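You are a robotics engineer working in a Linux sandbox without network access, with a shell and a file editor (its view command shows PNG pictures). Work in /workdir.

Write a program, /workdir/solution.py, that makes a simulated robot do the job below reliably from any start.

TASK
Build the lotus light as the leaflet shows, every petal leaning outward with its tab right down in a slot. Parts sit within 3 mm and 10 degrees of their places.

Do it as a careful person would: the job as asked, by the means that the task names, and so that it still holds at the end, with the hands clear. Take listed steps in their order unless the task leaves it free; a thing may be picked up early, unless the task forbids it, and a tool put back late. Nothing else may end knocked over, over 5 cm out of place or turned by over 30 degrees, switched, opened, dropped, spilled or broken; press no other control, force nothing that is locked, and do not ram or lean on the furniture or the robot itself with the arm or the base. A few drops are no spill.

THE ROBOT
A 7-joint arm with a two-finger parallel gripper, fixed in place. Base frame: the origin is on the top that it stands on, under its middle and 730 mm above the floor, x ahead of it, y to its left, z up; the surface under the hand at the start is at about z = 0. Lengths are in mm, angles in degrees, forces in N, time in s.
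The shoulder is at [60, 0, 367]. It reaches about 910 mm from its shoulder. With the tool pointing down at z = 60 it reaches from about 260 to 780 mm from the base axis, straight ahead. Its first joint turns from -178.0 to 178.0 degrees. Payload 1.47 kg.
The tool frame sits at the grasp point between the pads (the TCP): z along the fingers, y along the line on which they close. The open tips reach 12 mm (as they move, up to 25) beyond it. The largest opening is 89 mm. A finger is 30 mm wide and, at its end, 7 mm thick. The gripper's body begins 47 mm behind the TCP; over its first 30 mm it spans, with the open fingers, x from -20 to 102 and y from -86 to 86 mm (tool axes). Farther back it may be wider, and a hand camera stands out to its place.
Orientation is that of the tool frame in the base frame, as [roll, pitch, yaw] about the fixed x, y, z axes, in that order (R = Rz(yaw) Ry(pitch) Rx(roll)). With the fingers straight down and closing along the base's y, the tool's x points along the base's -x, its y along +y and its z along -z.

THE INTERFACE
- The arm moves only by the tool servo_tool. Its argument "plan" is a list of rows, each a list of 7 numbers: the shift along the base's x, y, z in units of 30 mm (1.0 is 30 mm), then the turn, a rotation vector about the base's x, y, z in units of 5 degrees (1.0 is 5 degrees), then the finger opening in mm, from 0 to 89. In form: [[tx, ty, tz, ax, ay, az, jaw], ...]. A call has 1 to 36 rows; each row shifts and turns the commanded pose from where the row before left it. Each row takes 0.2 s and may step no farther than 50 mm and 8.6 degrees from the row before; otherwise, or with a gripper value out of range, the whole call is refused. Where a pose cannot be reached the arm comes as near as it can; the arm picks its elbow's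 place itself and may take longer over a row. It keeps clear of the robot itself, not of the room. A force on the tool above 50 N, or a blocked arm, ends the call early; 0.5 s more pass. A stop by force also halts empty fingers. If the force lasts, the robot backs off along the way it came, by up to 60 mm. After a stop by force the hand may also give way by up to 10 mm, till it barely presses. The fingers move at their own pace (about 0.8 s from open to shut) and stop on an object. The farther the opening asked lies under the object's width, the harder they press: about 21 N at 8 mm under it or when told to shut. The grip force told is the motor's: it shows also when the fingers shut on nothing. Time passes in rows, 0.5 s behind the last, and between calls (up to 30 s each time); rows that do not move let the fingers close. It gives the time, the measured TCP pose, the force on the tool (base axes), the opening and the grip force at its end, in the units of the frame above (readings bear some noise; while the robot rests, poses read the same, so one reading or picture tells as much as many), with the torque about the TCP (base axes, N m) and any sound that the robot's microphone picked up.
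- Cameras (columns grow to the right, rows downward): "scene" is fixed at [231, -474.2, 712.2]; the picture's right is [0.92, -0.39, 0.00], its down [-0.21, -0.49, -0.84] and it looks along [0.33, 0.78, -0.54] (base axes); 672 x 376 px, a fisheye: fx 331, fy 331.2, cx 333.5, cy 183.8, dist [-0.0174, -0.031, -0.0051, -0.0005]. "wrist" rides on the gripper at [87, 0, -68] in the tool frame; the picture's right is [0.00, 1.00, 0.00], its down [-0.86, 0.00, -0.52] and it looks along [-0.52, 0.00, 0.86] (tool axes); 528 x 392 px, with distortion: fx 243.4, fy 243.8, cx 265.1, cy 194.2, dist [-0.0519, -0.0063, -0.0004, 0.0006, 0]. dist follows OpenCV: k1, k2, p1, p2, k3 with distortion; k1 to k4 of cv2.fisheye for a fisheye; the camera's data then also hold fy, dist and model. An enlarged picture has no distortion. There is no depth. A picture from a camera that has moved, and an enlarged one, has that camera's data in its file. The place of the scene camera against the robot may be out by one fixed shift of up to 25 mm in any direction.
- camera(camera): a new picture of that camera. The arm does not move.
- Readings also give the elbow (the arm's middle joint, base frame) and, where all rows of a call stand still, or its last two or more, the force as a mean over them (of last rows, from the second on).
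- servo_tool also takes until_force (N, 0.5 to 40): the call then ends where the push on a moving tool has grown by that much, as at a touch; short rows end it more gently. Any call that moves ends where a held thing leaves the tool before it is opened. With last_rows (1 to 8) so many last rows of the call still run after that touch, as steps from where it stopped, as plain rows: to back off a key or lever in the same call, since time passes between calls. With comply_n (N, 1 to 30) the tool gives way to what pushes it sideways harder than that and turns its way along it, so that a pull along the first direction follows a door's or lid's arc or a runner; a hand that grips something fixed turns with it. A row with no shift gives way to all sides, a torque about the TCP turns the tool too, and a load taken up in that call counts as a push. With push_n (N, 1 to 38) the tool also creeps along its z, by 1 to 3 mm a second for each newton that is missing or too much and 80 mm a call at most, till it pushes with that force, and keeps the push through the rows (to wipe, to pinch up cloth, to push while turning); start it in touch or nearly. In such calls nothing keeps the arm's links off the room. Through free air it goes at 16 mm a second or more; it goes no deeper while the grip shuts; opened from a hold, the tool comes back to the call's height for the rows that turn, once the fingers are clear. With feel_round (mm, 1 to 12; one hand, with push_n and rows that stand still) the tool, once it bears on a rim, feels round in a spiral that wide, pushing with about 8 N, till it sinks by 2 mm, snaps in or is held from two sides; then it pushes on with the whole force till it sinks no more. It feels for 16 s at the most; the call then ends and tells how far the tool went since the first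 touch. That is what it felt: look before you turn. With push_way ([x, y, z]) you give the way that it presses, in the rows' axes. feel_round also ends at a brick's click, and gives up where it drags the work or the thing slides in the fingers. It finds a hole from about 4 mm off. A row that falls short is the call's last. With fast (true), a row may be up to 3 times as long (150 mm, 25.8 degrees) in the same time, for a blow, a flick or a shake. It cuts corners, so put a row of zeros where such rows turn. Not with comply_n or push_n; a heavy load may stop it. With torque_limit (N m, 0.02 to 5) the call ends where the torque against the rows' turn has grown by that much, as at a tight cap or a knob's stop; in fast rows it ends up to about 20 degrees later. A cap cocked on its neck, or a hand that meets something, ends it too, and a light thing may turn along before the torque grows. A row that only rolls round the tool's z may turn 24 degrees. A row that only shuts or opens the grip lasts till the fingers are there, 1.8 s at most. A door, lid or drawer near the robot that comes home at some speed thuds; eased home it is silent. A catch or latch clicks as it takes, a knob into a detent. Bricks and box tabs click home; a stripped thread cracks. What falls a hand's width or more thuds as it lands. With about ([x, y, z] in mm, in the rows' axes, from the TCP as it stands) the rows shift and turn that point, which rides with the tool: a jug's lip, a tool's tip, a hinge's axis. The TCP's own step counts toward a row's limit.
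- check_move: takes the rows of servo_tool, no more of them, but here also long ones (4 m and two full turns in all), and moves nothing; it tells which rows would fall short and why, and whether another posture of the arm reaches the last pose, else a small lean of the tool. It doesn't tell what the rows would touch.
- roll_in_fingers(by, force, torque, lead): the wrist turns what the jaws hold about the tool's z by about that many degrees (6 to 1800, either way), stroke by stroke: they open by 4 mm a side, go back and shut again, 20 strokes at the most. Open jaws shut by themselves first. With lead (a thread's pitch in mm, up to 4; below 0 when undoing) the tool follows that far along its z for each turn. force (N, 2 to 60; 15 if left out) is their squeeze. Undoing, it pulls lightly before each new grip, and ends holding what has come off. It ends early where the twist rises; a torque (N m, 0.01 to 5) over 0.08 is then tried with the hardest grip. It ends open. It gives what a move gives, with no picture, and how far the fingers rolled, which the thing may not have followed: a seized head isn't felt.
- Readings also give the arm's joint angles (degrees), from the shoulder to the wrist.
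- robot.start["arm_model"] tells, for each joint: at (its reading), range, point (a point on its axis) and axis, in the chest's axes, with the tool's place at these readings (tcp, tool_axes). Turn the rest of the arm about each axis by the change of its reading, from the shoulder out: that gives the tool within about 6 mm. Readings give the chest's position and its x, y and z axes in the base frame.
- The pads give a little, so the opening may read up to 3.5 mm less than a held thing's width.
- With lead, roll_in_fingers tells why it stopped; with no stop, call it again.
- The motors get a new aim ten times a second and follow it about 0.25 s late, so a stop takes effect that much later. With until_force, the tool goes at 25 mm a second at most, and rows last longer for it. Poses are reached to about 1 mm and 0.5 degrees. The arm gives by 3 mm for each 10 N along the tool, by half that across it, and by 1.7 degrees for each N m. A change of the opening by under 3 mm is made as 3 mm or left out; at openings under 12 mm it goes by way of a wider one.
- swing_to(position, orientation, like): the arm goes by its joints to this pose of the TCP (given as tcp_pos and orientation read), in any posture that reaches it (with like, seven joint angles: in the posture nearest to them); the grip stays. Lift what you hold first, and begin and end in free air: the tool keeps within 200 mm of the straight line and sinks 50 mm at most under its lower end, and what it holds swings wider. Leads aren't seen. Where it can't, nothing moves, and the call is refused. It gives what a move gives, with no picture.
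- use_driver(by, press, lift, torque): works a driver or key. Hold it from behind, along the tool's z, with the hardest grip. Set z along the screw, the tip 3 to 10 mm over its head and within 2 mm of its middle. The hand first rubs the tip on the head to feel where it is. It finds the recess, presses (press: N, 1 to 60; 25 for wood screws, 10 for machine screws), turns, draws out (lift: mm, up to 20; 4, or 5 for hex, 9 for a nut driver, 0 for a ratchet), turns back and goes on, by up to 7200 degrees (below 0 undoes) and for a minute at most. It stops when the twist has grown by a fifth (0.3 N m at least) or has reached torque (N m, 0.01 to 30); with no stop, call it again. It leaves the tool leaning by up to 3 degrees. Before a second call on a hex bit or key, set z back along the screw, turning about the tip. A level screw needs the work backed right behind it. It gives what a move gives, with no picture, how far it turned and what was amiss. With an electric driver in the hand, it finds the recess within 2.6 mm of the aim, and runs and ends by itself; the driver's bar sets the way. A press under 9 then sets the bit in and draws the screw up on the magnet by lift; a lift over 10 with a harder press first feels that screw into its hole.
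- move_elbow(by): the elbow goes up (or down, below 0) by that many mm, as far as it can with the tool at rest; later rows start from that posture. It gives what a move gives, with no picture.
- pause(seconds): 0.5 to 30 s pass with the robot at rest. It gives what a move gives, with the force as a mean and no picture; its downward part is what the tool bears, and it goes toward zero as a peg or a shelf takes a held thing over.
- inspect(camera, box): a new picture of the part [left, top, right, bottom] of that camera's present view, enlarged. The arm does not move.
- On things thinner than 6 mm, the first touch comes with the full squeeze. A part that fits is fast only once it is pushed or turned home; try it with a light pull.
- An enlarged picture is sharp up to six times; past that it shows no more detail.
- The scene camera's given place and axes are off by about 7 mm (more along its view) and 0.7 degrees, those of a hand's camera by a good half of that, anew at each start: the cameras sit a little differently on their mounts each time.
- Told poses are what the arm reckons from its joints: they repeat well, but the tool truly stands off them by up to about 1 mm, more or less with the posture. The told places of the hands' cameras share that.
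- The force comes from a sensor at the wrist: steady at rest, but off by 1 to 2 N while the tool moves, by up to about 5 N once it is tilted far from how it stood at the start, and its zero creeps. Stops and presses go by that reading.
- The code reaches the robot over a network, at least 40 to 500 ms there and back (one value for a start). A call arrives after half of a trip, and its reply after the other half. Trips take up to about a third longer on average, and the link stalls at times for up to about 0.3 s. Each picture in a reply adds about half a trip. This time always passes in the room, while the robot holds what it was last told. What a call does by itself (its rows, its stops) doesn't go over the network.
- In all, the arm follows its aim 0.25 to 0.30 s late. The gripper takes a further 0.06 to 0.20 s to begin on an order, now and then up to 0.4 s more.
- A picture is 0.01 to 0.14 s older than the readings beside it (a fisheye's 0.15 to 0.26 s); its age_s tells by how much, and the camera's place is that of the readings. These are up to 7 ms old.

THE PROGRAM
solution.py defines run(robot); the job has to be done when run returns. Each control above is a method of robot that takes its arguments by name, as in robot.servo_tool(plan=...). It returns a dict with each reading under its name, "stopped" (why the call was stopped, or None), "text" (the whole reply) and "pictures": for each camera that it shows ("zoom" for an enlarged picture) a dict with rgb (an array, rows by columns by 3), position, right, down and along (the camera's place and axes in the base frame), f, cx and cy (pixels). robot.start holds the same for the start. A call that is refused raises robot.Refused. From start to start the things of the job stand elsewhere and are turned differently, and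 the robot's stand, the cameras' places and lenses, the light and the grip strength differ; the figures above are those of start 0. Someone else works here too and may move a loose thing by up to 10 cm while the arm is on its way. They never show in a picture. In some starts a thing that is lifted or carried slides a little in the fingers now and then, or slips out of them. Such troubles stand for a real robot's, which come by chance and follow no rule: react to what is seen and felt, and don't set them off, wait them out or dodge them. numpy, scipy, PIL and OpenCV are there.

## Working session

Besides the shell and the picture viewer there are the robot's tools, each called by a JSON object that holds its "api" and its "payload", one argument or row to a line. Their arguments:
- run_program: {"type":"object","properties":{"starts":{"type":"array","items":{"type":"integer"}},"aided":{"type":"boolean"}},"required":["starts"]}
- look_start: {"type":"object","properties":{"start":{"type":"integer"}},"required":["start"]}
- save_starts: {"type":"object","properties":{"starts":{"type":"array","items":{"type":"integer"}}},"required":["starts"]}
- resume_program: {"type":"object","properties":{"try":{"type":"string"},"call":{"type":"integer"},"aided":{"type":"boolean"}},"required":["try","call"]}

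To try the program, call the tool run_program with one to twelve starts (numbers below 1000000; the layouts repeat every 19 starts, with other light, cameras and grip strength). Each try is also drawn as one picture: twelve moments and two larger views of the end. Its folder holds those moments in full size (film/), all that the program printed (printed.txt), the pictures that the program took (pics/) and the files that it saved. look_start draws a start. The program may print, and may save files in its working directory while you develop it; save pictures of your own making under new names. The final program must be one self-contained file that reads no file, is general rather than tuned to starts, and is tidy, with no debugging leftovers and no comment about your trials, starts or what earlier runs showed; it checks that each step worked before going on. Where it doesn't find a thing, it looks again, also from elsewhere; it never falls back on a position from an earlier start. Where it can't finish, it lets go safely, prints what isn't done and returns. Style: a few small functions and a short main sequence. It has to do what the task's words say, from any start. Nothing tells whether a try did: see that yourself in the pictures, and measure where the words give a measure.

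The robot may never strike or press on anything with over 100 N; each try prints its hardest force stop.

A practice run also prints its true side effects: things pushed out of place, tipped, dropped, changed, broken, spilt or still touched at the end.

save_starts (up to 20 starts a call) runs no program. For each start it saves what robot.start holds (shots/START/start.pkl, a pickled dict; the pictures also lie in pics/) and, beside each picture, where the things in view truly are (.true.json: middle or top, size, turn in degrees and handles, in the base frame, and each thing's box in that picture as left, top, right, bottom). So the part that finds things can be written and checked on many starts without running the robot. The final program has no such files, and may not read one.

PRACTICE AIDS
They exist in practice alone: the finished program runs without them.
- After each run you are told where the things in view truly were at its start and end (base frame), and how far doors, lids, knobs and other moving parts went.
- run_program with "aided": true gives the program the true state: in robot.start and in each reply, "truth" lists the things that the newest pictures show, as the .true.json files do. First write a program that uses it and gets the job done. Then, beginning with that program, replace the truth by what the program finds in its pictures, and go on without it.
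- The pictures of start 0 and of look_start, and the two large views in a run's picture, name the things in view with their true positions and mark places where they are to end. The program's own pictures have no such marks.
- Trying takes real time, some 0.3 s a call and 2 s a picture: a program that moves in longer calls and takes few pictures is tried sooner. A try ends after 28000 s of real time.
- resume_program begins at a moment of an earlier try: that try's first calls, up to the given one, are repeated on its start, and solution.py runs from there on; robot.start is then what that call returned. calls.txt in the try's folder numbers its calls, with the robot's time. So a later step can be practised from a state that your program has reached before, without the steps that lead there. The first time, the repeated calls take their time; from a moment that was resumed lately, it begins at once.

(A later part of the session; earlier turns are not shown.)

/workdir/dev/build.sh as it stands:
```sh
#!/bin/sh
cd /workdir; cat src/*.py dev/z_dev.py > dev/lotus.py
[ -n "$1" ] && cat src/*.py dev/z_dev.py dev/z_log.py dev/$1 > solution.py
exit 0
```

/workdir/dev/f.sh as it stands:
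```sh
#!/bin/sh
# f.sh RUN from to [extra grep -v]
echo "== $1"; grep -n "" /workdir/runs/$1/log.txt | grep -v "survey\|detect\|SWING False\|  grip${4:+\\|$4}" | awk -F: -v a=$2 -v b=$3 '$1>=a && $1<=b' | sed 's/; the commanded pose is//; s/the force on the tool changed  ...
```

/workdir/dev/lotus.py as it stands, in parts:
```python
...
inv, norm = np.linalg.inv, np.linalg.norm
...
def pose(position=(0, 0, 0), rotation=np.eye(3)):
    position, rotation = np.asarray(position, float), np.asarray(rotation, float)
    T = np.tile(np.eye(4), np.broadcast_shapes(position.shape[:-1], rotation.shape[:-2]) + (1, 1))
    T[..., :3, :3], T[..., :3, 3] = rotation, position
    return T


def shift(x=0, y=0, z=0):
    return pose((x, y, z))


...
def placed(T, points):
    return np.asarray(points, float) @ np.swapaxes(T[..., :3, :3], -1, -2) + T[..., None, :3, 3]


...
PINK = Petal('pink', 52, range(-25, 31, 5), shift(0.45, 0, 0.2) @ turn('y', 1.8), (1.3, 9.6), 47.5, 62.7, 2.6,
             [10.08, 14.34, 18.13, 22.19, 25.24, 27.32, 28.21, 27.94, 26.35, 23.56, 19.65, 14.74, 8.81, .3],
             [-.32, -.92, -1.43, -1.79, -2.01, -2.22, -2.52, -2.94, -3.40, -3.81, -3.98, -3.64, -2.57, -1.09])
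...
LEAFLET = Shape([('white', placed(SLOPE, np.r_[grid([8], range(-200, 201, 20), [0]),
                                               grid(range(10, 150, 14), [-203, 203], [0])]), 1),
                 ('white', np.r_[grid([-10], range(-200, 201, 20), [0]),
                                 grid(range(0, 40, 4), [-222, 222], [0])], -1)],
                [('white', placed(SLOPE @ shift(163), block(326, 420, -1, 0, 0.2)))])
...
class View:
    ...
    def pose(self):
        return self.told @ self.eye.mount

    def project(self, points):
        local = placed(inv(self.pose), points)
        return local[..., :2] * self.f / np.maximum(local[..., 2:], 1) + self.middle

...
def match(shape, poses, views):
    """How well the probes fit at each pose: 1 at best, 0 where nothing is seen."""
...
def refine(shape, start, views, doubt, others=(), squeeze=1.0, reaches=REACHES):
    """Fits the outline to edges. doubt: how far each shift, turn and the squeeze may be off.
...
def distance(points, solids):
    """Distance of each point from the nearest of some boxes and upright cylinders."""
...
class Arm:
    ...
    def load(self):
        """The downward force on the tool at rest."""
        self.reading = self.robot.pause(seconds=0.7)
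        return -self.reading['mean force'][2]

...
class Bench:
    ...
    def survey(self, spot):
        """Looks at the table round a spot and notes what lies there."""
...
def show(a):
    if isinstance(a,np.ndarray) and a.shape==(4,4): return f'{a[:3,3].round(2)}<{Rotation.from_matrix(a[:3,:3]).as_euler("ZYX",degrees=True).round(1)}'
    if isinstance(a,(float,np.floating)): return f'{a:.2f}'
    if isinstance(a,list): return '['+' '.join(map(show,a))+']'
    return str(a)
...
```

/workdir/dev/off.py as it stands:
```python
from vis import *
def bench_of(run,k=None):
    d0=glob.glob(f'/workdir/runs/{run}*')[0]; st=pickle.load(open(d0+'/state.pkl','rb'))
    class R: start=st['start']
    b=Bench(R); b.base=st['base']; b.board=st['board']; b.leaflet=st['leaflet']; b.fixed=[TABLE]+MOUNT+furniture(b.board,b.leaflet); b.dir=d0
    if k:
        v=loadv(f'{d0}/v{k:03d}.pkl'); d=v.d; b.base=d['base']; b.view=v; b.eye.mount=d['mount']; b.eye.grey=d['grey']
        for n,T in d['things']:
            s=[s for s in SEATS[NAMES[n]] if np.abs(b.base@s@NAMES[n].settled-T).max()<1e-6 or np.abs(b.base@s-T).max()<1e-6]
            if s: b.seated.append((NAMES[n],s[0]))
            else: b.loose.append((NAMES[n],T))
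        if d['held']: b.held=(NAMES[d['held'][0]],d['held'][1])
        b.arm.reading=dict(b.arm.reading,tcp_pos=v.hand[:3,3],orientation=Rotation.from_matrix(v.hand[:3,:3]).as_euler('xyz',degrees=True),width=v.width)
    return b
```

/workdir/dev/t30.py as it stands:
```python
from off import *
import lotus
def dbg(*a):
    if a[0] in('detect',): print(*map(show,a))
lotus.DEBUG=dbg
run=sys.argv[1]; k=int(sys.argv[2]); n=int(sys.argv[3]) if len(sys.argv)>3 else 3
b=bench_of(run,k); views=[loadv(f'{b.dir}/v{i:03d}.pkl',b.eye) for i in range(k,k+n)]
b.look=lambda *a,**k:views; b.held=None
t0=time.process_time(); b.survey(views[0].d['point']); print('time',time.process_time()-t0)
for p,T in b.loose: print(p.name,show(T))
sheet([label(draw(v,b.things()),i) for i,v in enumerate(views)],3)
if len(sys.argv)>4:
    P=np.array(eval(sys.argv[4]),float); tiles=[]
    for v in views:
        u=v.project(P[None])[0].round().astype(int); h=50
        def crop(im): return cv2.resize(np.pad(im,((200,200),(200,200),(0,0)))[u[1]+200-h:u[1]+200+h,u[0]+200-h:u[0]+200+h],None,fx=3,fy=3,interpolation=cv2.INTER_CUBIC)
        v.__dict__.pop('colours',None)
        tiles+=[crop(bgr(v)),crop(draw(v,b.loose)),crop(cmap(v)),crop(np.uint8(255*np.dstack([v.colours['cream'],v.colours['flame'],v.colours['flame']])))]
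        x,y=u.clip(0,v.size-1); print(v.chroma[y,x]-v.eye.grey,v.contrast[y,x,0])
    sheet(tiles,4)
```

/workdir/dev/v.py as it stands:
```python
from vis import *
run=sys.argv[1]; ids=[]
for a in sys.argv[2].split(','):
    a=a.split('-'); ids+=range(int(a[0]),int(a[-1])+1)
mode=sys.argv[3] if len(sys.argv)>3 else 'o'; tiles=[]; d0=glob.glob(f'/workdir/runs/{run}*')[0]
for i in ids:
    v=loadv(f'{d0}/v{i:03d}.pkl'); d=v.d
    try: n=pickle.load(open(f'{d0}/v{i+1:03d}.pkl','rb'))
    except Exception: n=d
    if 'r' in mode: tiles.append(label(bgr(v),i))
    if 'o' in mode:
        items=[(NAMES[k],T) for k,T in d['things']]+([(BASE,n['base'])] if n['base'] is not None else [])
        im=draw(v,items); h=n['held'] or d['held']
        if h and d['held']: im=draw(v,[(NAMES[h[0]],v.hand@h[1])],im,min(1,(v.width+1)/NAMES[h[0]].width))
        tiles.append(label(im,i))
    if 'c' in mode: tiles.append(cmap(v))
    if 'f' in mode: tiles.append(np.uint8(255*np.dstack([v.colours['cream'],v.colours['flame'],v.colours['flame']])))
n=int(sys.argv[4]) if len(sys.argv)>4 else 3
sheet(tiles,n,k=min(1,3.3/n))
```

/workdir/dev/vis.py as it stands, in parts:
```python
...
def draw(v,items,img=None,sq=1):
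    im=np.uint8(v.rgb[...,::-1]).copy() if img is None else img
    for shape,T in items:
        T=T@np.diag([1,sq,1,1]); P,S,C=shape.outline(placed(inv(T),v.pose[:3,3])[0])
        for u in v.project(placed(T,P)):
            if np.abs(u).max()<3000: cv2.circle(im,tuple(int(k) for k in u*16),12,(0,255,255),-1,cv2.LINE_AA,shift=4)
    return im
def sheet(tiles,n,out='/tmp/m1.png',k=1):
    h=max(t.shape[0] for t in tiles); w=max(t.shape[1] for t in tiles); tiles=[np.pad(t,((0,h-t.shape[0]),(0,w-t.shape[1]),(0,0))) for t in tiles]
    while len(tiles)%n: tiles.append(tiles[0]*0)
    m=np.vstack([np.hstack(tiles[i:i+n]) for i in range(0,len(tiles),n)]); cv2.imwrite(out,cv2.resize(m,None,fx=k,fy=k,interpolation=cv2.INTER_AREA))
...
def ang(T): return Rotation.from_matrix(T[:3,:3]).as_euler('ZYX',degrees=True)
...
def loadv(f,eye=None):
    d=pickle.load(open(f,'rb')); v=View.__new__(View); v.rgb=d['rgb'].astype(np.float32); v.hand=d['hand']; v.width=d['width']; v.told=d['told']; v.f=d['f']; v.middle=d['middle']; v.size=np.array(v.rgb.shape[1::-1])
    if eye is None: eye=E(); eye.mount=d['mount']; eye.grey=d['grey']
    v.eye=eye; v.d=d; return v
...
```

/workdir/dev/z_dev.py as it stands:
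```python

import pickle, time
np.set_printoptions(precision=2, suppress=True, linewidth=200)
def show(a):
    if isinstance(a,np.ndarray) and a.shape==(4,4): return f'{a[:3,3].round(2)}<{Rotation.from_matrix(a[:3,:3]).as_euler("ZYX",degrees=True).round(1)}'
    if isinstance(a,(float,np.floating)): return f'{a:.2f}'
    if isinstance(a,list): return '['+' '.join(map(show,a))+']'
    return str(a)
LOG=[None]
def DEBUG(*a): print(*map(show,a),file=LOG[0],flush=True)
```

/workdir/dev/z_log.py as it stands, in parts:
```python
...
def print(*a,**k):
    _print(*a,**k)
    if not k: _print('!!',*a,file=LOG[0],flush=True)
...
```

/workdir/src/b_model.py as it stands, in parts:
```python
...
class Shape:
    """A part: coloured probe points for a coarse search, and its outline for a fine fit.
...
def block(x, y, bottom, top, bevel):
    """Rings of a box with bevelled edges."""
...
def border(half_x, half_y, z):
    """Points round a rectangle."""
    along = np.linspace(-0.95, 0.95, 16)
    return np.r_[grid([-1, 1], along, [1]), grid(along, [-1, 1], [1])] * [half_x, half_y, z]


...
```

View /tmp/m1.png

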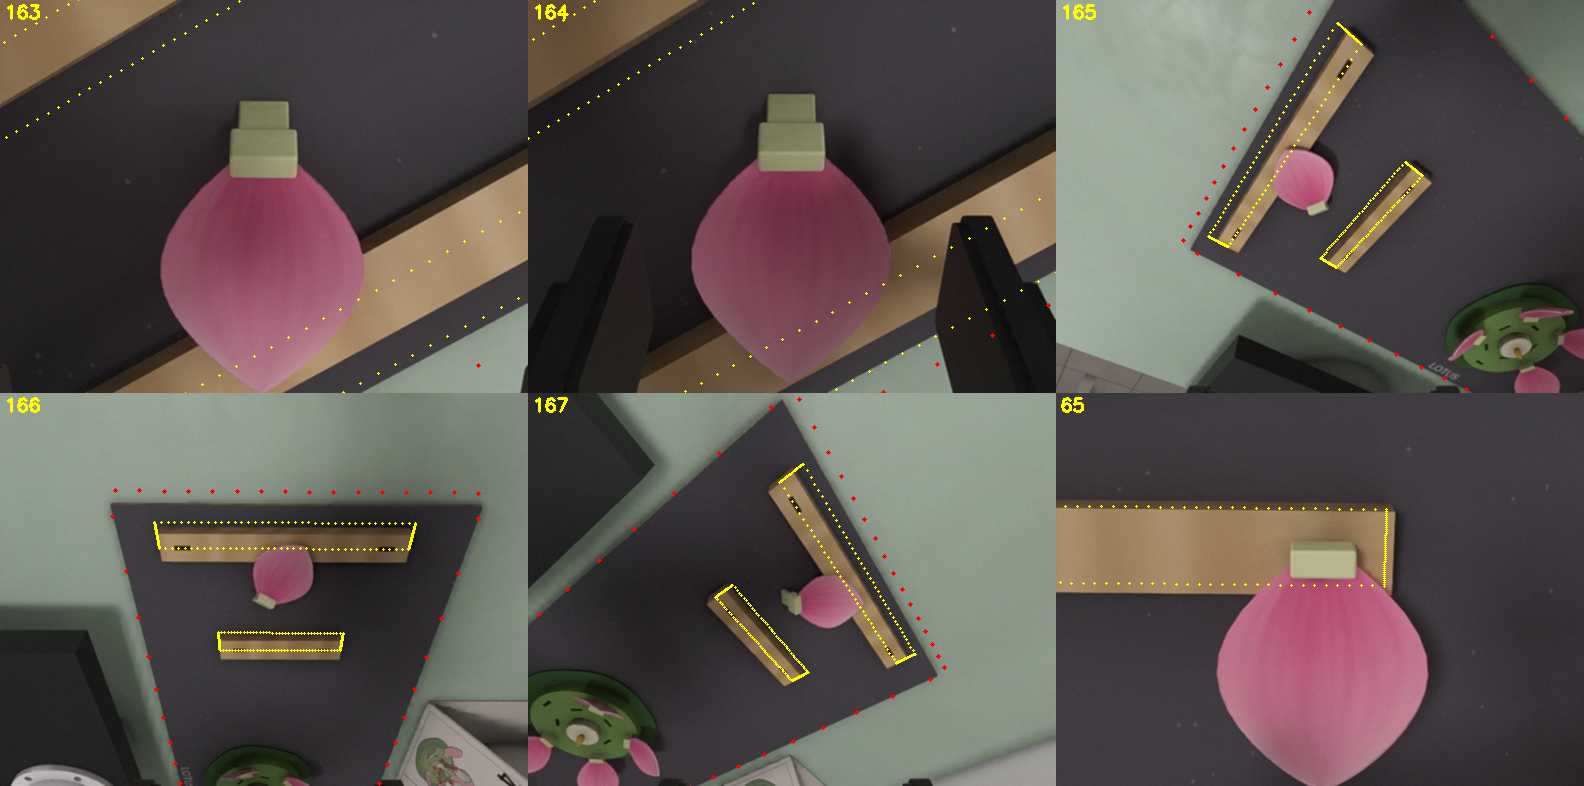

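```bash
cd /workdir; sh dev/f.sh 033_start13 985 1000 "reach"; grep -n "^photo" runs/033_start13/log.txt | tail -3; sh dev/f.sh 033_start12 676 706; python dev/v.py 033_start13 $(grep "^photo" runs/033_start13/log.txt | tail -3 | cut -d' ' -f2 | paste -sd,) ro 2; cp /tmp/m1.png /tmp/m2.png; python dev/v.py 033_start12 $(sed -n 680,706p runs/033_start12/log.txt | grep "^photo" | cut -d' ' -f2 | paste -sd,) o 4
```

```text
== 033_start13
985: held [-0.58 -0.1 0.56]<[ 0.2 1.7 -0.1] 0.76 34.00 3.80
986: base [ 0.56 -0.21 -0.12]<[ 0.2 -0. -0. ] 0.98
987: foot [ -0.74 0.51 -13.27]<[ 0.2 1.8 -0. ] [3.00 0.70 -1.00]
988: home [-0.49 0.52 0.73]<[ 0.2 1.8 -0. ] [3.00 0.70 -1.00] 34.00 3.80
989:photo 243 1971.20 [ 269.5 -164.1 111.1]<[ 35.3 16.4 -179.9]
990: base [-2. -1.48 -0.13]<[ 0.8 -0. -0. ] 0.80
991: sits white petal [-0.02 0.03 0.31]<[-0.2 1.2 0.1] 0.89
992:!! Looking again: no way was found to take hold of a white petal.
993:photo 244 2008.80 [466.2 -33.1 328.4]<[ 35. 14.9 180. ]
994:photo 245 2011.50 [385.3 10. 328.5]<[ 89.8 15.2 -179.9]
995:photo 246 2014.80 [371.9 -80. 343.6]<[144.9 0. 179.9]
998:!! Looking again: no way was found to take hold of a white petal.
999:photo 247 2049.90 [466.6 -31.9 328.2]<[ 35. 15.1 -179.8]
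1000:photo 248 2052.60 [386. 10. 328.9]<[ 89.7 15.2 179.8]
1071:photo 283 2544.60 [467.3 -30.8 328.4]<[ 34.8  15.1 179.9]
1072:photo 284 2547.30 [386.   10.7 327.8]<[  89.9   15.  -179.8]
1073:photo 285 2550.70 [372.  -79.2 343.2]<[144.8   0.2 179.9]
== 033_start12
676: held [-1.16 0.04 1.2 ]<[-0. 2.6 0.1] 0.83 55.60 19.60
677: base [ 0.22 -0.5 -0.13]<[-0. 0. -0.] 0.96
678: foot [ -0.68 0.28 -12.54]<[0. 2.3 0.1] [-0.90 0.50 0.00]
679: home [-1.02 0.25 1.45]<[0. 2.3 0.1] [-0.90 0.50 0.00] 55.60 19.60
680:photo 157 1194.90 [220.7 159.7 102.9]<[-24.9 15.3 178.7]
681: base [-0.23 -0.37 0.05]<[ 0. 0. -0.] 0.97
682: sits pink petal [0.29 0.34 0.08]<[0.1 0.8 0.5] 0.84
683:PICK pink petal [158.23 57.05 23.26]<[ 157.9 -32.5 -170.1] hold 10 [-8.5 0. 21.97]<[180. -30. 180.] lean 8.81 200.05
684: reach 1 True [ 27. 40. 35. 93. 148. -63. 46.]
685:photo 158 1211.50 [365.9 312. 189.9]<[-152.4 -2.7 -171.7]
686: seen [-1.82 0.58 1.45]<[0.8 0.3 0.1] 0.56
687:photo 159 1212.80 [365.6 312.4 93.7]<[-153. -3.4 -171. ]
688: seen [-2.2 0.95 1.65]<[ 0.8 -0.1 0.9] 0.64
689: closed 4.10 0.10 [-0.40 -0.30 -0.40]
691:!! Looking again: the pink petal has left the fingers.
692:photo 160 1238.80 [369.2 330.2 343.3]<[ 80. -0.1 -180. ]
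693:photo 161 1241.30 [295.5 383.6 328.1]<[ 135.1 15.1 -179.9]
694:photo 162 1243.50 [267.8 295.7 328.6]<[-170.3 15.1 179.9]
697:PICK pink petal [157.92 57.42 22.02]<[ 158.4 -33.5 -170. ] hold 10 [-12. 0. 20.47]<[180. -30. 180.] lean 9.17 210.42
698: reach 1 True [ 29. 40. 31. 92. 152. -63. 42.]
699:photo 163 1260.00 [363.1 310.6 190. ]<[-151.6 -3.8 -171.8]
700: seen [-1.65 -0.09 1.25]<[ 1.1 0.1 -0.1] 0.58
701:photo 164 1261.40 [364. 311.5 92.1]<[-153. -3.9 -171.3]
702: seen [-1.85 0.28 0.65]<[ 1.4 -0.5 0.6] 0.63
703: closed 4.10 0.10 [-0.50 -0.20 -0.40]
705:!! Looking again: the pink petal has left the fingers.
706:photo 165 1287.60 [367.2 329. 343.7]<[ 79.9 -0.1 179.9]
```

View /tmp/m2.png

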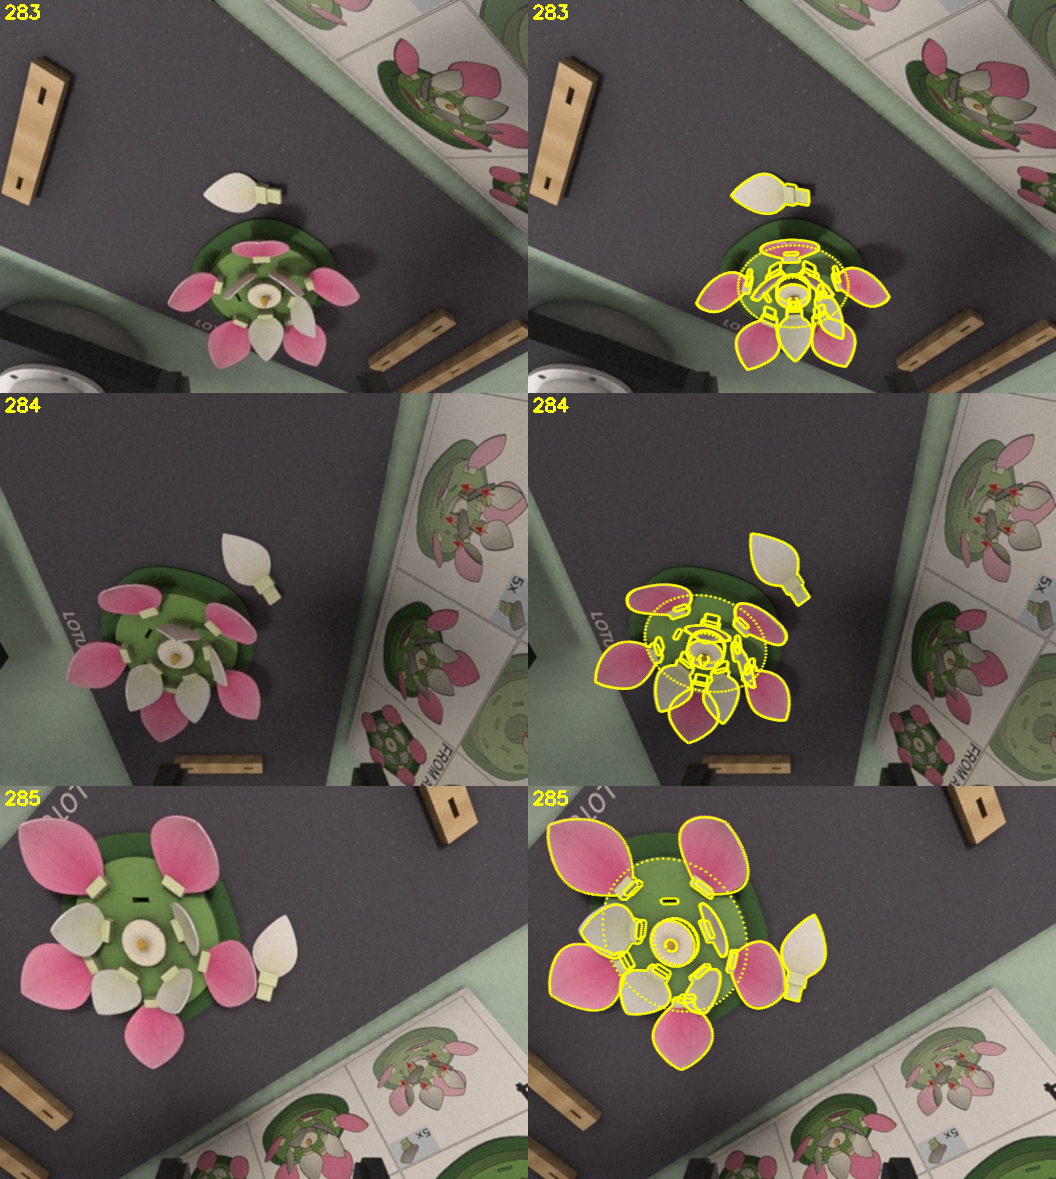

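View /tmp/m1.png

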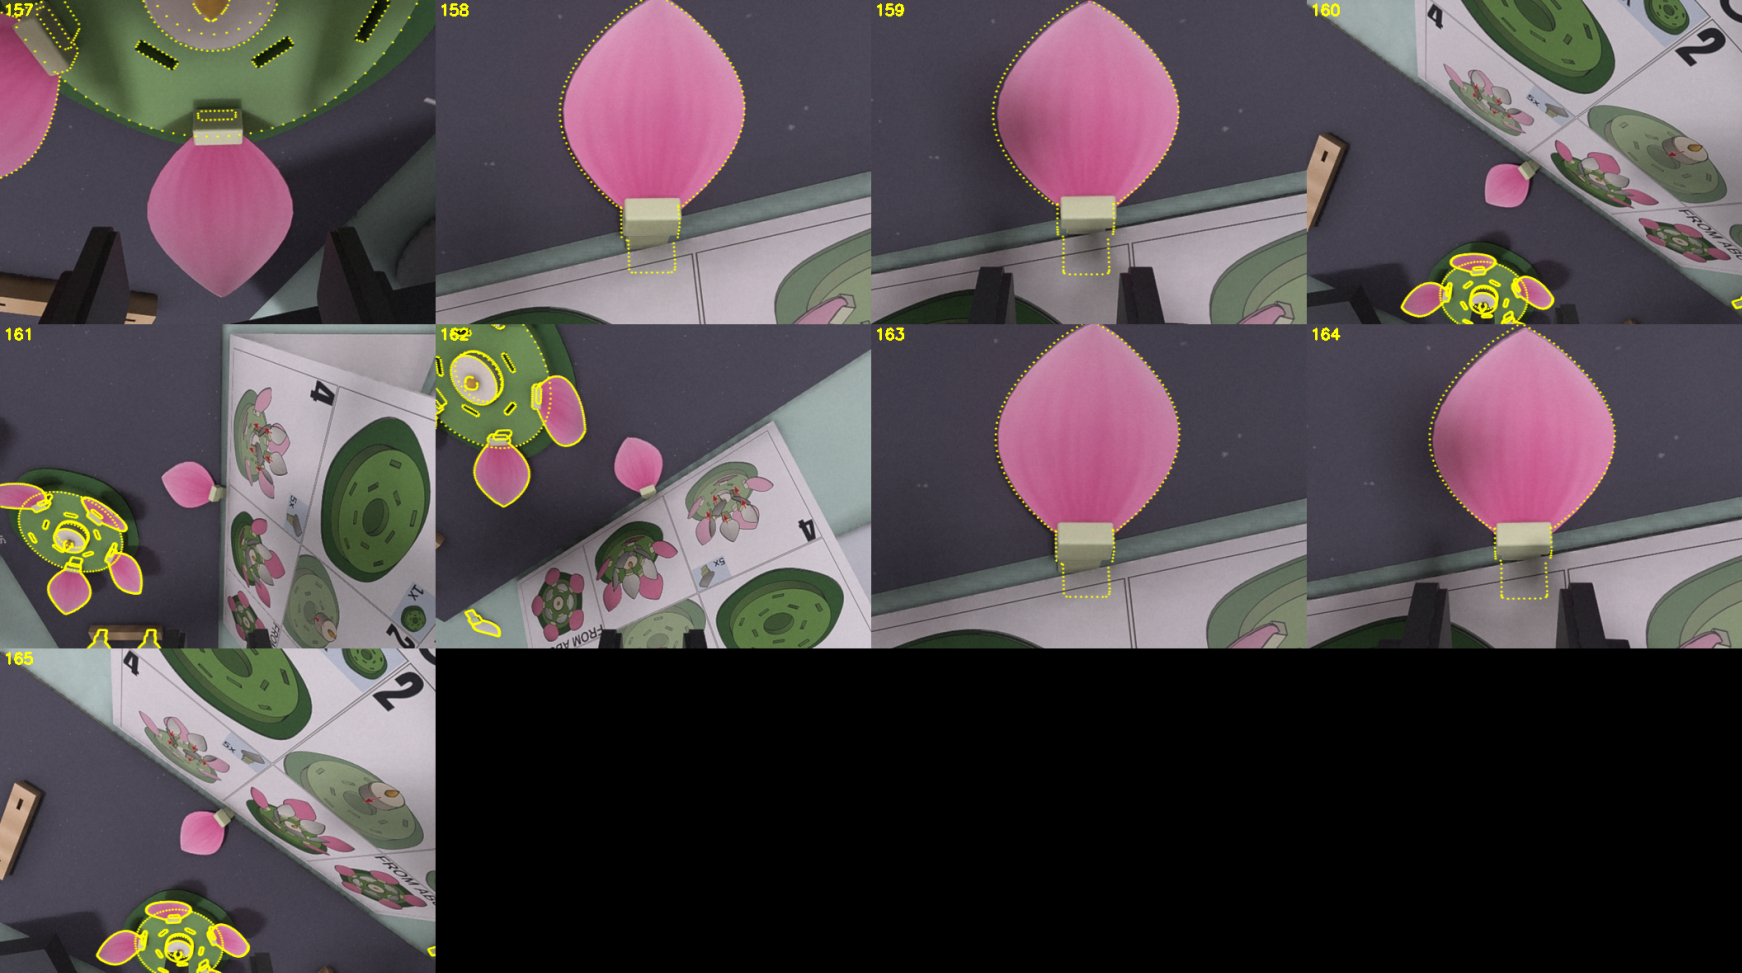

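```bash
cd /workdir/dev; sh build.sh; python t30.py 033_start12 160 3 | cut -c1-260; python - <<'E'
from off import *
b=bench_of('033_start12',160); print(show(inv(b.board)@b.leaflet), show(b.board))
b=bench_of('033_start13',283); print(show(inv(b.board)@b.leaflet), show(b.board),[(p.name,show(T),show(inv(b.base)@T)) for p,T in b.loose])
E
grep -n "survey" ../runs/033_start13/log.txt | tail -1 | cut -c1-300; tail -20 ../runs/033_start12/printed.txt | head -3; python - <<'E'
import json
for s in (12,13):
    for t in json.load(open(f'/workdir/shots/{s}/pics/000_scene.true.json'))['things']:
        if 'petal' not in t['name']: print(s,t)
E
```

```text
detect pink petal [317.9 278.9   9. ] [370.66 310.24  20.56]<[-156.7  -33.2 -170. ] [0.00 0.00 0.76 0.00 0.76 0.76 0.00 0.76 0.76] 0.99 1.80
time 1.0116363290000001
white petal [ 461.2  -145.69   22.97]<[-43.9   2.4   0.3]
white petal [668.87  42.91   6.17]<[38.2 73.2  7.7]
white petal [526.18 -83.61  22.15]<[-44.7   1.4   0.5]
white petal [422.95 -44.12  22.15]<[-45.1   2.4   0. ]
white petal [487.05  19.52  22.2 ]<[-44.7   2.6   0.2]
pink petal [370.66 310.24  22.37]<[-156.7  -33.2 -170. ]
[164.41   3.15  -0.  ]<[-0.1  0.  -0. ] [300.59 158.13   0.  ]<[44.9 -0.   0. ]
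[175.26  16.54   0.  ]<[-1.9 -0.  -0. ] [ 323.9  -149.08    0.  ]<[-0.  0.  0.] [('white petal', '[386.15 -88.33  15.7 ]<[ 127.7  -62.4 -179.1]', '[ 88.97 -73.39  -9.81]<[  55.   -62.4 -179.3]')]
1075:survey [386.15 -88.33  25.  ] [[white petal [62.97 59.89 15.52]<[ 126.8  -62.6 -178. ]]]
Looking again: the pink petal has left the fingers.
Looking again: the pink petal has left the fingers.
Looking again: the pink petal has left the fingers.
12 {'name': 'electric tea light', 'centre': [441.0, 116.0, 25.0], 'size': [38.0, 38.0, 37.0], 'yaw': -45.0, 'tilt': 0, 'foot_top_z': [6.0, 43.0], 'box': [275, 312, 294, 330]}
12 {'name': 'lotus leaflet', 'centre': [487.0, 346.0, 133.0], 'size': [420.0, 193.0, 265.0], 'yaw': -45.0, 'tilt': 0, 'foot_top_z': [0.0, 265.0], 'box': [56, 275, 266, 484]}
12 {'name': 'lotus project board', 'centre': [300.0, 158.0, 11.0], 'size': [800.0, 320.0, 22.0], 'yaw': -45.0, 'tilt': 0, 'foot_top_z': [0.0, 22.0], 'box': [198, 236, 573, 522]}
12 {'name': 'lotus base', 'centre': [275.0, 134.0, 16.0], 'size': [165.0, 165.0, 20.0], 'yaw': -45.0, 'tilt': 0, 'foot_top_z': [6.0, 26.0], 'box': [302, 329, 389, 395]}
13 {'name': 'electric tea light', 'centre': [425.0, -230.0, 25.0], 'size': [38.0, 38.0, 37.0], 'yaw': -65.0, 'tilt': 0, 'foot_top_z': [6.0, 43.0], 'box': [135, 263, 150, 280]}
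13 {'name': 'lotus leaflet', 'centre': [597.0, -137.0, 133.0], 'size': [420.0, 193.0, 265.0], 'yaw': -92.0, 'tilt': 0, 'foot_top_z': [0.0, 265.0], 'box': [34, 221, 185, 426]}
13 {'name': 'lotus project board', 'centre': [324.0, -150.0, 11.0], 'size': [800.0, 320.0, 22.0], 'yaw': -90.0, 'tilt': 0, 'foot_top_z': [0.0, 22.0], 'box': [102, 185, 327, 432]}
13 {'name': 'lotus base', 'centre': [289.0, -150.0, 16.0], 'size': [165.0, 165.0, 20.0], 'yaw': -90.0, 'tilt': 0, 'foot_top_z': [6.0, 26.0], 'box': [162, 242, 222, 295]}
```

```bash
cd /workdir/dev; cat > t34.py <<'E'
from off import *
import lotus
_r=lotus.refine
def r(shape,start,views,doubt,*a,**k):
    T,q=_r(shape,start,views,doubt,*a,**k)
    if shape is PINK and doubt[0]==5:
        body=PINK.cloud; P=placed(T,body)
        print(show(inv(b.board)@T),round(q,2),'match',round(match(PINK,T,views),2),[round(-distance(P,[s]).min(),1) for s in (b.fixed[0],b.fixed[3],b.fixed[-1])])
    return T,q
lotus.refine=r; lotus.DEBUG=lambda *a:None
run=sys.argv[1]; k=int(sys.argv[2])
b=bench_of(run,k); views=[loadv(f'{b.dir}/v{i:03d}.pkl',b.eye) for i in range(k,k+3)]
b.look=lambda *a,**k:views; b.held=None
b.survey(views[0].d['point'])
E
python t34.py 033_start12 160; python - <<'E'
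from off import *
b=bench_of('033_start12',158); tiles=[]
for k in (158,159,160,161,162):
    v=loadv(f'{b.dir}/v{k:03d}.pkl'); u=v.project(np.array([[366,306,10.]]))[0].round().astype(int); h=int(60*v.f/norm(v.pose[:3,3]-[366,306,10]))
    im=draw(v,[(LEAFLET,b.leaflet)])
    tiles.append(cv2.resize(np.pad(im,((300,300),(300,300),(0,0)))[u[1]+300-h:u[1]+300+h,u[0]+300-h:u[0]+300+h],(400,400),interpolation=cv2.INTER_CUBIC))
sheet(tiles,3)
E
```

```text
[158.16  55.95   9.75]<[171.8  45.3  12.1] 0.94 match 1.0 [np.float64(1.8), np.float64(2.0), np.float64(8.5)]
[158.17  55.94   9.74]<[171.8  45.3  12.1] 0.94 match 1.0 [np.float64(1.8), np.float64(2.0), np.float64(8.5)]
[157.66  58.24  20.36]<[ 158.3  -33.6 -170.1] 0.76 match 0.99 [np.float64(-4.5), np.float64(1.5), np.float64(-6.4)]
[158.17  55.95   9.77]<[171.8  45.3  12. ] 0.94 match 1.0 [np.float64(1.8), np.float64(2.0), np.float64(8.5)]
[157.65  58.27  20.38]<[ 158.3  -33.5 -170. ] 0.76 match 0.99 [np.float64(-4.4), np.float64(1.6), np.float64(-6.4)]
[157.69  58.2   20.2 ]<[ 158.2  -33.9 -169.9] 0.76 match 0.99 [np.float64(-4.6), np.float64(1.4), np.float64(-6.3)]
[158.17  55.95   9.77]<[171.8  45.3  12. ] 0.94 match 1.0 [np.float64(1.8), np.float64(2.0), np.float64(8.5)]
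[157.6   58.33  20.56]<[ 158.4  -33.2 -170. ] 0.76 match 0.99 [np.float64(-4.2), np.float64(1.8), np.float64(-6.5)]
[157.69  58.19  20.2 ]<[ 158.2  -33.9 -170. ] 0.76 match 0.99 [np.float64(-4.6), np.float64(1.4), np.float64(-6.3)]
```

View /tmp/m1.png

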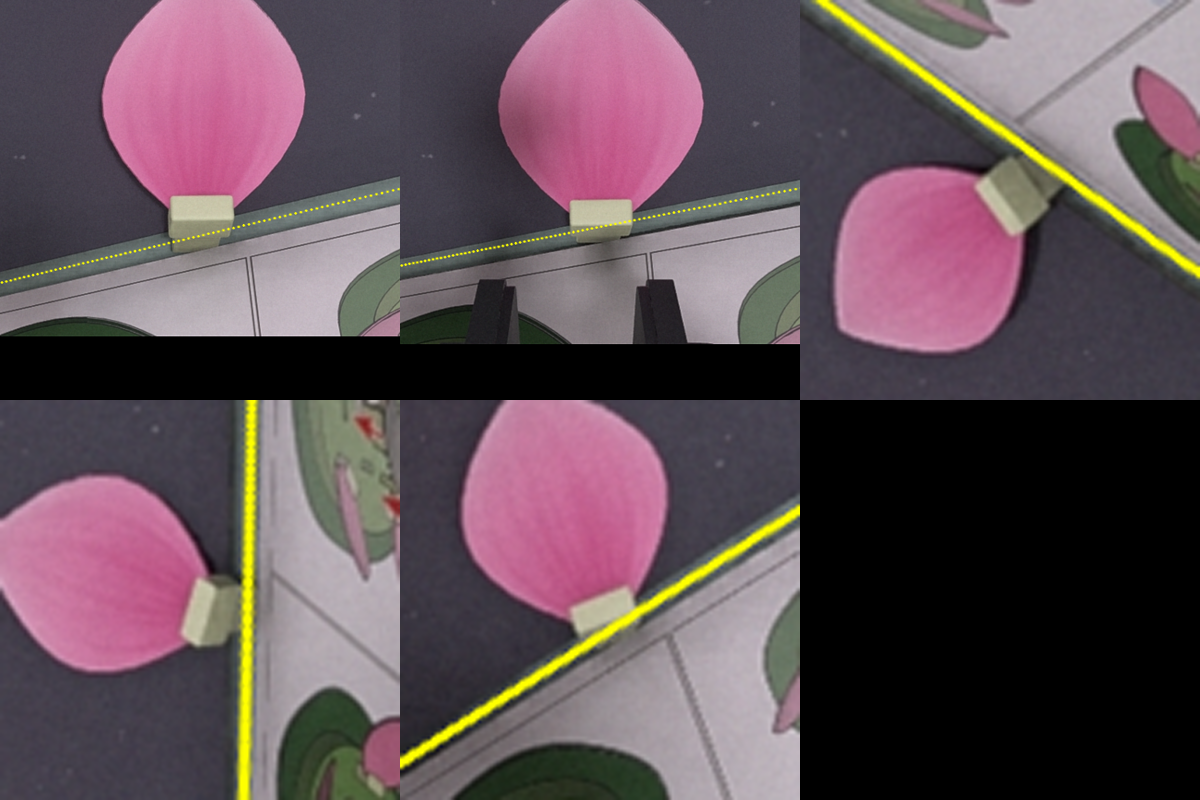

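```bash
cd /workdir/dev; cat > t35.py <<'E'
from off import *
import json
for d in sorted(glob.glob('/workdir/runs/03[0-9]*')):
    s=int(d.split('start')[1])%19; tr=[t for t in json.load(open(f'/workdir/shots/{s}/pics/000_scene.true.json'))['things'] if 'board' in t['name']]
    if not tr: continue
    c=np.array(tr[0]['centre'][:2]); last=None; out=[]
    for f in sorted(glob.glob(d+'/v*.pkl'))[9:]:
        B=pickle.load(open(f,'rb'))['board']
        e=(B[:2,:2].T@(B[:2,3]-c)).round(1)
        if last is None or np.abs(e-last).max()>1.5: out.append(f"{f[-7:-4]}:{e}{ang(B)[0]-tr[0]['yaw']-90:.1f}"); last=e
    print(d[-11:],*out)
E
python t35.py | cut -c1-330
```

```text
030_start10 010:[ 1.9 -1.1]0.5 013:[-0.8 -0.5]0.5 025:[ 1.4 -0.2]0.5 073:[0.6 2.1]0.6 093:[-2.3 -0. ]0.5 117:[-3.9 -0.8]0.6 124:[0.  0.4]0.6 136:[-2.8 -1.2]0.5
030_start11 010:[ 0.3 -0.4]-0.0 025:[-1.5 -0.1]-0.1
/030_start5 010:[ 5.2 -1.5]0.7 013:[ 1.2 -0.9]0.6 025:[ 3.6 -0.2]0.6 059:[3.1 1.9]0.8 080:[-0.8  1.1]0.6 104:[-2.8  1.2]0.8 138:[-0.3  0.5]1.0 177:[1.9 1.8]0.9 188:[0.1 1. ]0.9 192:[2.  2.2]1.0 207:[0.1 2. ]1.0 219:[1.9 2.5]0.9 227:[0.2 1.3]0.9
/030_start6 010:[ 2.4 -0.6]0.4 013:[ 0.7 -1.2]0.5 025:[ 2.9 -0.2]0.4 073:[ 0.4 -0. ]0.4 080:[0.9 2. ]0.5 099:[-0.9 -1.7]0.4
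/030_start7 010:[0.4 1.5]-0.1 025:[-2.9  0.1]-0.4 073:[ 0.1 -0.1]-0.2
/030_start8 010:[ 2.1 -3.3]0.8 013:[ 0.9 -1.5]0.8 025:[5.  1.8]0.7 046:[ 0.2 -1.5]0.7 078:[ 3.2 -0.3]0.8 135:[1.6 0.5]0.8 158:[ 0.1 -1.3]0.9 168:[1.2 0.4]0.9
031_start12 010:[2.2 1.3]-0.4 013:[-0.3  0.3]-0.5 029:[-2.9 -0.2]-0.4
031_start13 010:[-0.5  1.2]-0.1
031_start14 010:[-0.5 -0. ]0.1
031_start16 010:[-1.3  0.1]-0.1 027:[-2.9 -0.8]-0.4 097:[-1.9  1. ]-0.3 150:[-1.7  3. ]-0.3
031_start17 010:[0.9 0.2]0.4 023:[-0.7 -0.5]0.4 042:[ 1.9 -0.2]0.4 103:[ 0.2 -0.2]0.4 108:[1.3 1.5]0.5 140:[0.2 3.5]0.4
032_start14 010:[-0.5 -0.1]0.1 078:[-0.1  2.9]0.1 083:[-0.4  0.7]0.1
033_start12 010:[ 0.5 -0.3]-0.1 062:[-1.1  0.1]-0.1
033_start13 010:[-0.1  0.9]-0.0 028:[-2.7  0.8]-0.2 060:[-1.2  0.9]-0.2
033_start16 010:[-2.5 -0.1]-0.3 025:[-1.7  1.7]-0.5 028:[-3.3 -0.9]-0.5 061:[-3.   0.7]-0.6 092:[-0.8 -0.2]-0.5 118:[-2.4 -0.3]-0.4 188:[-1.6  1.6]-0.5 225:[-1.  -0.6]-0.4
033_start17 010:[0.8 0.8]0.3 025:[-0.2  2.8]0.2 044:[ 1.  -0.1]0.2 065:[0.2 1.9]0.4 076:[-0.4  3.5]0.2 086:[-0.2  5.9]0.2 101:[-0.3  7.9]0.2 111:[ 1.6 10.3]0.3 183:[ 0.9 13.3]0.2 188:[ 1.  15.1]0.2 193:[ 0.9 16.9]0.2 198:[ 1.  18.9]0.2 203:[ 1.  20.5]0.2 208:[ 0.4 22.2]0.2 213:[ 0.8 23.9]0.2 218:[ 0.6 25.7]0.1 223:[ 0.4 27.5]0.1
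```

```bash
cd /workdir/dev; cat > t36.py <<'E'
from off import *
import json,re
RACKS=[(-10,260,130),(-10,-230,130),(-10,370,220),(-10,-330,220)]
def mk(kind):
    if kind=='bodies': return Shape([],[('board',block(320,800,0,6,0.5))]+[('cup',block(l,22,6,22,0.5)+[x,y,0]) for x,y,l in RACKS])
    if kind=='racks': return Shape([],[('cup',block(l,22,6,22,0.5)+[x,y,0]) for x,y,l in RACKS])
    if kind=='tops': return Shape([],edges=(np.concatenate([border(160,400,4)]+[border(l/2,11,22)+[x,y,0] for x,y,l in RACKS]),np.tile(np.trunc(border(1,1,0)),(5,1)),np.repeat(['board']+4*['cup'],64)))
S=mk(sys.argv[1]); reaches=eval(sys.argv[2])
for d in sorted(glob.glob('/workdir/runs/03[0-9]*'))[::int(sys.argv[3])]:
    s=int(d.split('start')[1])%19; tr=[t for t in json.load(open(f'/workdir/shots/{s}/pics/000_scene.true.json'))['things'] if 'board' in t['name']]
    if not tr: continue
    c=np.array(tr[0]['centre'][:2]); st=pickle.load(open(d+'/state.pkl','rb')); B=st['board']; eye=loadv(d+'/v010.pkl').eye
    groups=[[1,2,3]]; cur=[]
    for l in open(d+'/log.txt'):
        if l.startswith('photo'): cur.append(int(l.split()[1]))
        if l.startswith('survey'): groups.append(cur[-3:])
    out=[]; t0=time.process_time()
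    for g in groups[:14]:
        vs=[loadv(f'{d}/v{i:03d}.pkl',eye) for i in g]
        B,q=refine(S,B,vs,(2,2,0,0,0,0.3),reaches=reaches); out.append([*(B[:2,:2].T@(B[:2,3]-c)),ang(B)[0]-tr[0]['yaw']-90,q])
    out=np.array(out); print(d[-11:],'first',out[0],'mean',out[1:].mean(0),'ptp',np.ptp(out[1:],axis=0),round((time.process_time()-t0)/len(out),2))
E
python t36.py bodies "(8,5,3,2)" 2 & python t36.py tops "(8,5,3,2)" 2 > /tmp/o2; wait; echo; cat /tmp/o2
```

```text
030_start10 first [ 2.41 -1.5   0.51  0.54] mean [-1.29 -0.53  0.64  0.62] ptp [7.08 2.36 0.2  0.17] 0.52
/030_start5 first [ 5.97 -1.9   0.74  0.45] mean [0.02 0.38 0.88 0.58] ptp [8.51 4.22 0.17 0.2 ] 0.48
/030_start7 first [0.81 3.23 0.24 0.47] mean [-0.91 -0.3  -0.4   0.65] ptp [3.91 1.36 0.14 0.14] 0.38
031_start12 first [ 1.68  1.65 -0.2   0.55] mean [-2.87 -0.99 -0.49  0.61] ptp [3.61 2.16 0.13 0.18] 0.38
031_start14 first [-0.6  -0.37  0.09  0.7 ] mean [-0.57 -1.01  0.14  0.66] ptp [1.43 2.54 0.11 0.39] 0.37
031_start17 first [ 1.03 -0.05  0.36  0.59] mean [ 0.64 -1.43  0.45  0.64] ptp [3.75 6.61 0.17 0.19] 0.37
032_start14 first [-0.68 -0.49  0.06  0.7 ] mean [-0.38 -1.37  0.09  0.72] ptp [0.8  1.51 0.13 0.2 ] 0.4
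033_start12 first [ 0.49 -0.   -0.1   0.72] mean [-0.86 -0.33 -0.12  0.61] ptp [1.76 1.66 0.2  0.2 ] 0.4
033_start16 first [-1.91  1.37 -0.21  0.51] mean [-2.01 -1.3  -0.49  0.71] ptp [2.89 2.52 0.11 0.18] 0.39

030_start10 first [ 2.33 -0.32  0.39  0.41] mean [-1.01  0.08  0.61  0.48] ptp [5.37 3.01 0.22 0.14] 0.06
/030_start5 first [ 6.2  -0.4   0.78  0.4 ] mean [0.01 0.74 0.91 0.46] ptp [7.48 5.13 0.49 0.1 ] 0.05
/030_start7 first [-0.47  3.71  0.12  0.45] mean [-0.72  0.85 -0.42  0.52] ptp [4.62 1.09 0.13 0.12] 0.05
031_start12 first [ 1.35  2.28 -0.22  0.46] mean [-2.75  0.06 -0.48  0.5 ] ptp [4.2  3.09 0.12 0.11] 0.05
031_start14 first [-0.37  0.26  0.1   0.57] mean [-0.51  0.62  0.14  0.54] ptp [2.17 2.21 0.18 0.24] 0.05
031_start17 first [1.32 0.45 0.44 0.48] mean [0.95 0.2  0.49 0.47] ptp [3.87 2.72 0.28 0.17] 0.05
032_start14 first [-0.42  0.11  0.08  0.58] mean [-0.33 -0.17  0.04  0.53] ptp [0.32 2.39 0.11 0.06] 0.05
033_start12 first [ 0.72 -0.03 -0.15  0.56] mean [-0.55  1.24 -0.13  0.51] ptp [1.31 1.66 0.11 0.11] 0.05
033_start16 first [-2.38  1.5  -0.21  0.47] mean [-1.82  0.32 -0.49  0.53] ptp [2.91 1.84 0.16 0.13] 0.05
```

```bash
cd /workdir/dev; sed -i 's/groups\[:14\]/groups[:60]/' t36.py; python t36.py tops "(8,5,3,2)" 1; cat > t37.py <<'E'
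from off import *
import json
for d in sorted(glob.glob('/workdir/runs/03[0-9]*')):
    s=int(d.split('start')[1])%19; tr=[t for t in json.load(open(f'/workdir/shots/{s}/pics/000_scene.true.json'))['things'] if 'leaflet' in t['name']]
    if not tr or not glob.glob(d+'/state.pkl'): continue
    c=np.array(tr[0]['centre'][:2]); st=pickle.load(open(d+'/state.pkl','rb')); L=st['leaflet']; eye=loadv(d+'/v010.pkl').eye
    vs=[loadv(f'{d}/v{i:03d}.pkl',eye) for i in (1,2,3)]
    def err(L): return np.r_[(L[:2,:2].T@((L@shift(96.5))[:2,3]-c)),ang(L)[0]-tr[0]['yaw']-90].round(1)
    L2,q=refine(LEAFLET,L,vs,(5,5,0,0,0,1),reaches=(8,5,3,2))
    vs=[loadv(f'{d}/v{i:03d}.pkl',eye) for i in (10,11,12)]
    L3,q3=refine(LEAFLET,L2,vs,(2,2,0,0,0,.3),reaches=(8,5,3,2))
    print(d[-11:],err(L),err(L2),round(q,2),err(L3),round(q3,2))
E
python t37.py
```

```text
030_start10 first [ 2.33 -0.32  0.39  0.41] mean [-1.01  0.08  0.61  0.48] ptp [5.37 3.01 0.22 0.14] 0.05
030_start11 first [0.07 0.7  0.02 0.53] mean [-0.76  0.62 -0.09  0.55] ptp [1.66 1.35 0.11 0.08] 0.04
/030_start5 first [ 6.2  -0.4   0.78  0.4 ] mean [0.52 0.67 0.93 0.45] ptp [7.48 5.13 0.49 0.12] 0.05
/030_start6 first [ 3.79 -0.08  0.48  0.45] mean [ 0.78 -1.1   0.49  0.47] ptp [4.83 3.45 0.16 0.12] 0.04
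/030_start7 first [-0.47  3.71  0.12  0.45] mean [-0.72  0.85 -0.42  0.52] ptp [4.62 1.09 0.13 0.12] 0.05
/030_start8 first [ 1.74 -3.19  0.75  0.4 ] mean [1.94 1.06 0.93 0.55] ptp [6.24 4.14 0.17 0.14] 0.05
031_start12 first [ 1.35  2.28 -0.22  0.46] mean [-2.75  0.06 -0.48  0.5 ] ptp [4.2  3.09 0.12 0.11] 0.05
031_start13 first [-1.04  2.66  0.05  0.48] mean [-0.74  2.45 -0.24  0.47] ptp [0.91 0.57 0.11 0.07] 0.05
031_start14 first [-0.37  0.26  0.1   0.57] mean [-0.51  0.59  0.14  0.53] ptp [2.26 2.46 0.2  0.28] 0.04
031_start16 first [-1.31  1.58  0.02  0.49] mean [-1.91 -0.17 -0.33  0.52] ptp [2.16 1.42 0.13 0.07] 0.04
031_start17 first [1.32 0.45 0.44 0.48] mean [0.84 0.32 0.48 0.48] ptp [3.87 2.72 0.28 0.17] 0.04
032_start14 first [-0.42  0.11  0.08  0.58] mean [-0.33 -0.17  0.04  0.53] ptp [0.32 2.39 0.11 0.06] 0.05
033_start12 first [ 0.72 -0.03 -0.15  0.56] mean [-0.45  0.3  -0.2   0.54] ptp [1.36 2.63 0.29 0.15] 0.04
033_start13 first [-0.54  2.01  0.07  0.52] mean [-1.39  2.19 -0.16  0.5 ] ptp [2.76 2.92 0.23 0.13] 0.05
033_start16 first [-2.38  1.5  -0.21  0.47] mean [-1.52  0.04 -0.49  0.53] ptp [3.51 2.6  0.17 0.14] 0.05
033_start17 first [0.83 1.48 0.38 0.54] mean [0.63 0.73 0.23 0.48] ptp [1.8  0.69 0.19 0.14] 0.05
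/030_start5 [ 7.2 -0.1 -0.1] [ 5.1 -0.5  0.5] 0.41 [ 2.3 -4.   0.3] 0.69
/030_start6 [2.  9.  0.2] [-0.2  7.2  0.6] 0.4 [ 2.3 -2.8  0.3] 0.75
/030_start8 [1.5 0.6 1.3] [ 1.3 -2.3  1.4] 0.44 [ 3.3 -6.5  1.1] 0.48
031_start12 [-2.9  0.9 -0.4] [0.2 0.5 0.4] 0.51 [ 0.5 -9.  -0.6] 0.46
031_start13 [-2.5  0.3 -0.4] [-1.6 -0.8 -0. ] 0.52 [ 0.9 -7.2 -0.4] 0.52
031_start14 [-2.2  1.5 -0.8] [ 0.5  1.2 -0.4] 0.61 [ 2.5 -6.7 -0.9] 0.53
031_start16 [-0.1 -6.6 -1. ] [-0.6 -6.2 -0.7] 0.43 [  0.8 -10.4  -1. ] 0.54
032_start14 [-1.8  2.3 -0.8] [ 0.4  1.  -0.4] 0.61 [ 2.6 -7.3 -0.9] 0.52
033_start12 [-3.7  1.3 -0.2] [-0.1  1.   0.1] 0.55 [ 1.3 -7.6 -0.4] 0.55
033_start13 [-1.4  0.9  0. ] [-0.7 -0.5  0. ] 0.54 [ 1.1 -7.  -0.2] 0.63
033_start16 [ 0.2 -7.4 -1.1] [-1.4 -7.5 -0.9] 0.45 [  1.1 -10.9  -1.1] 0.57
```

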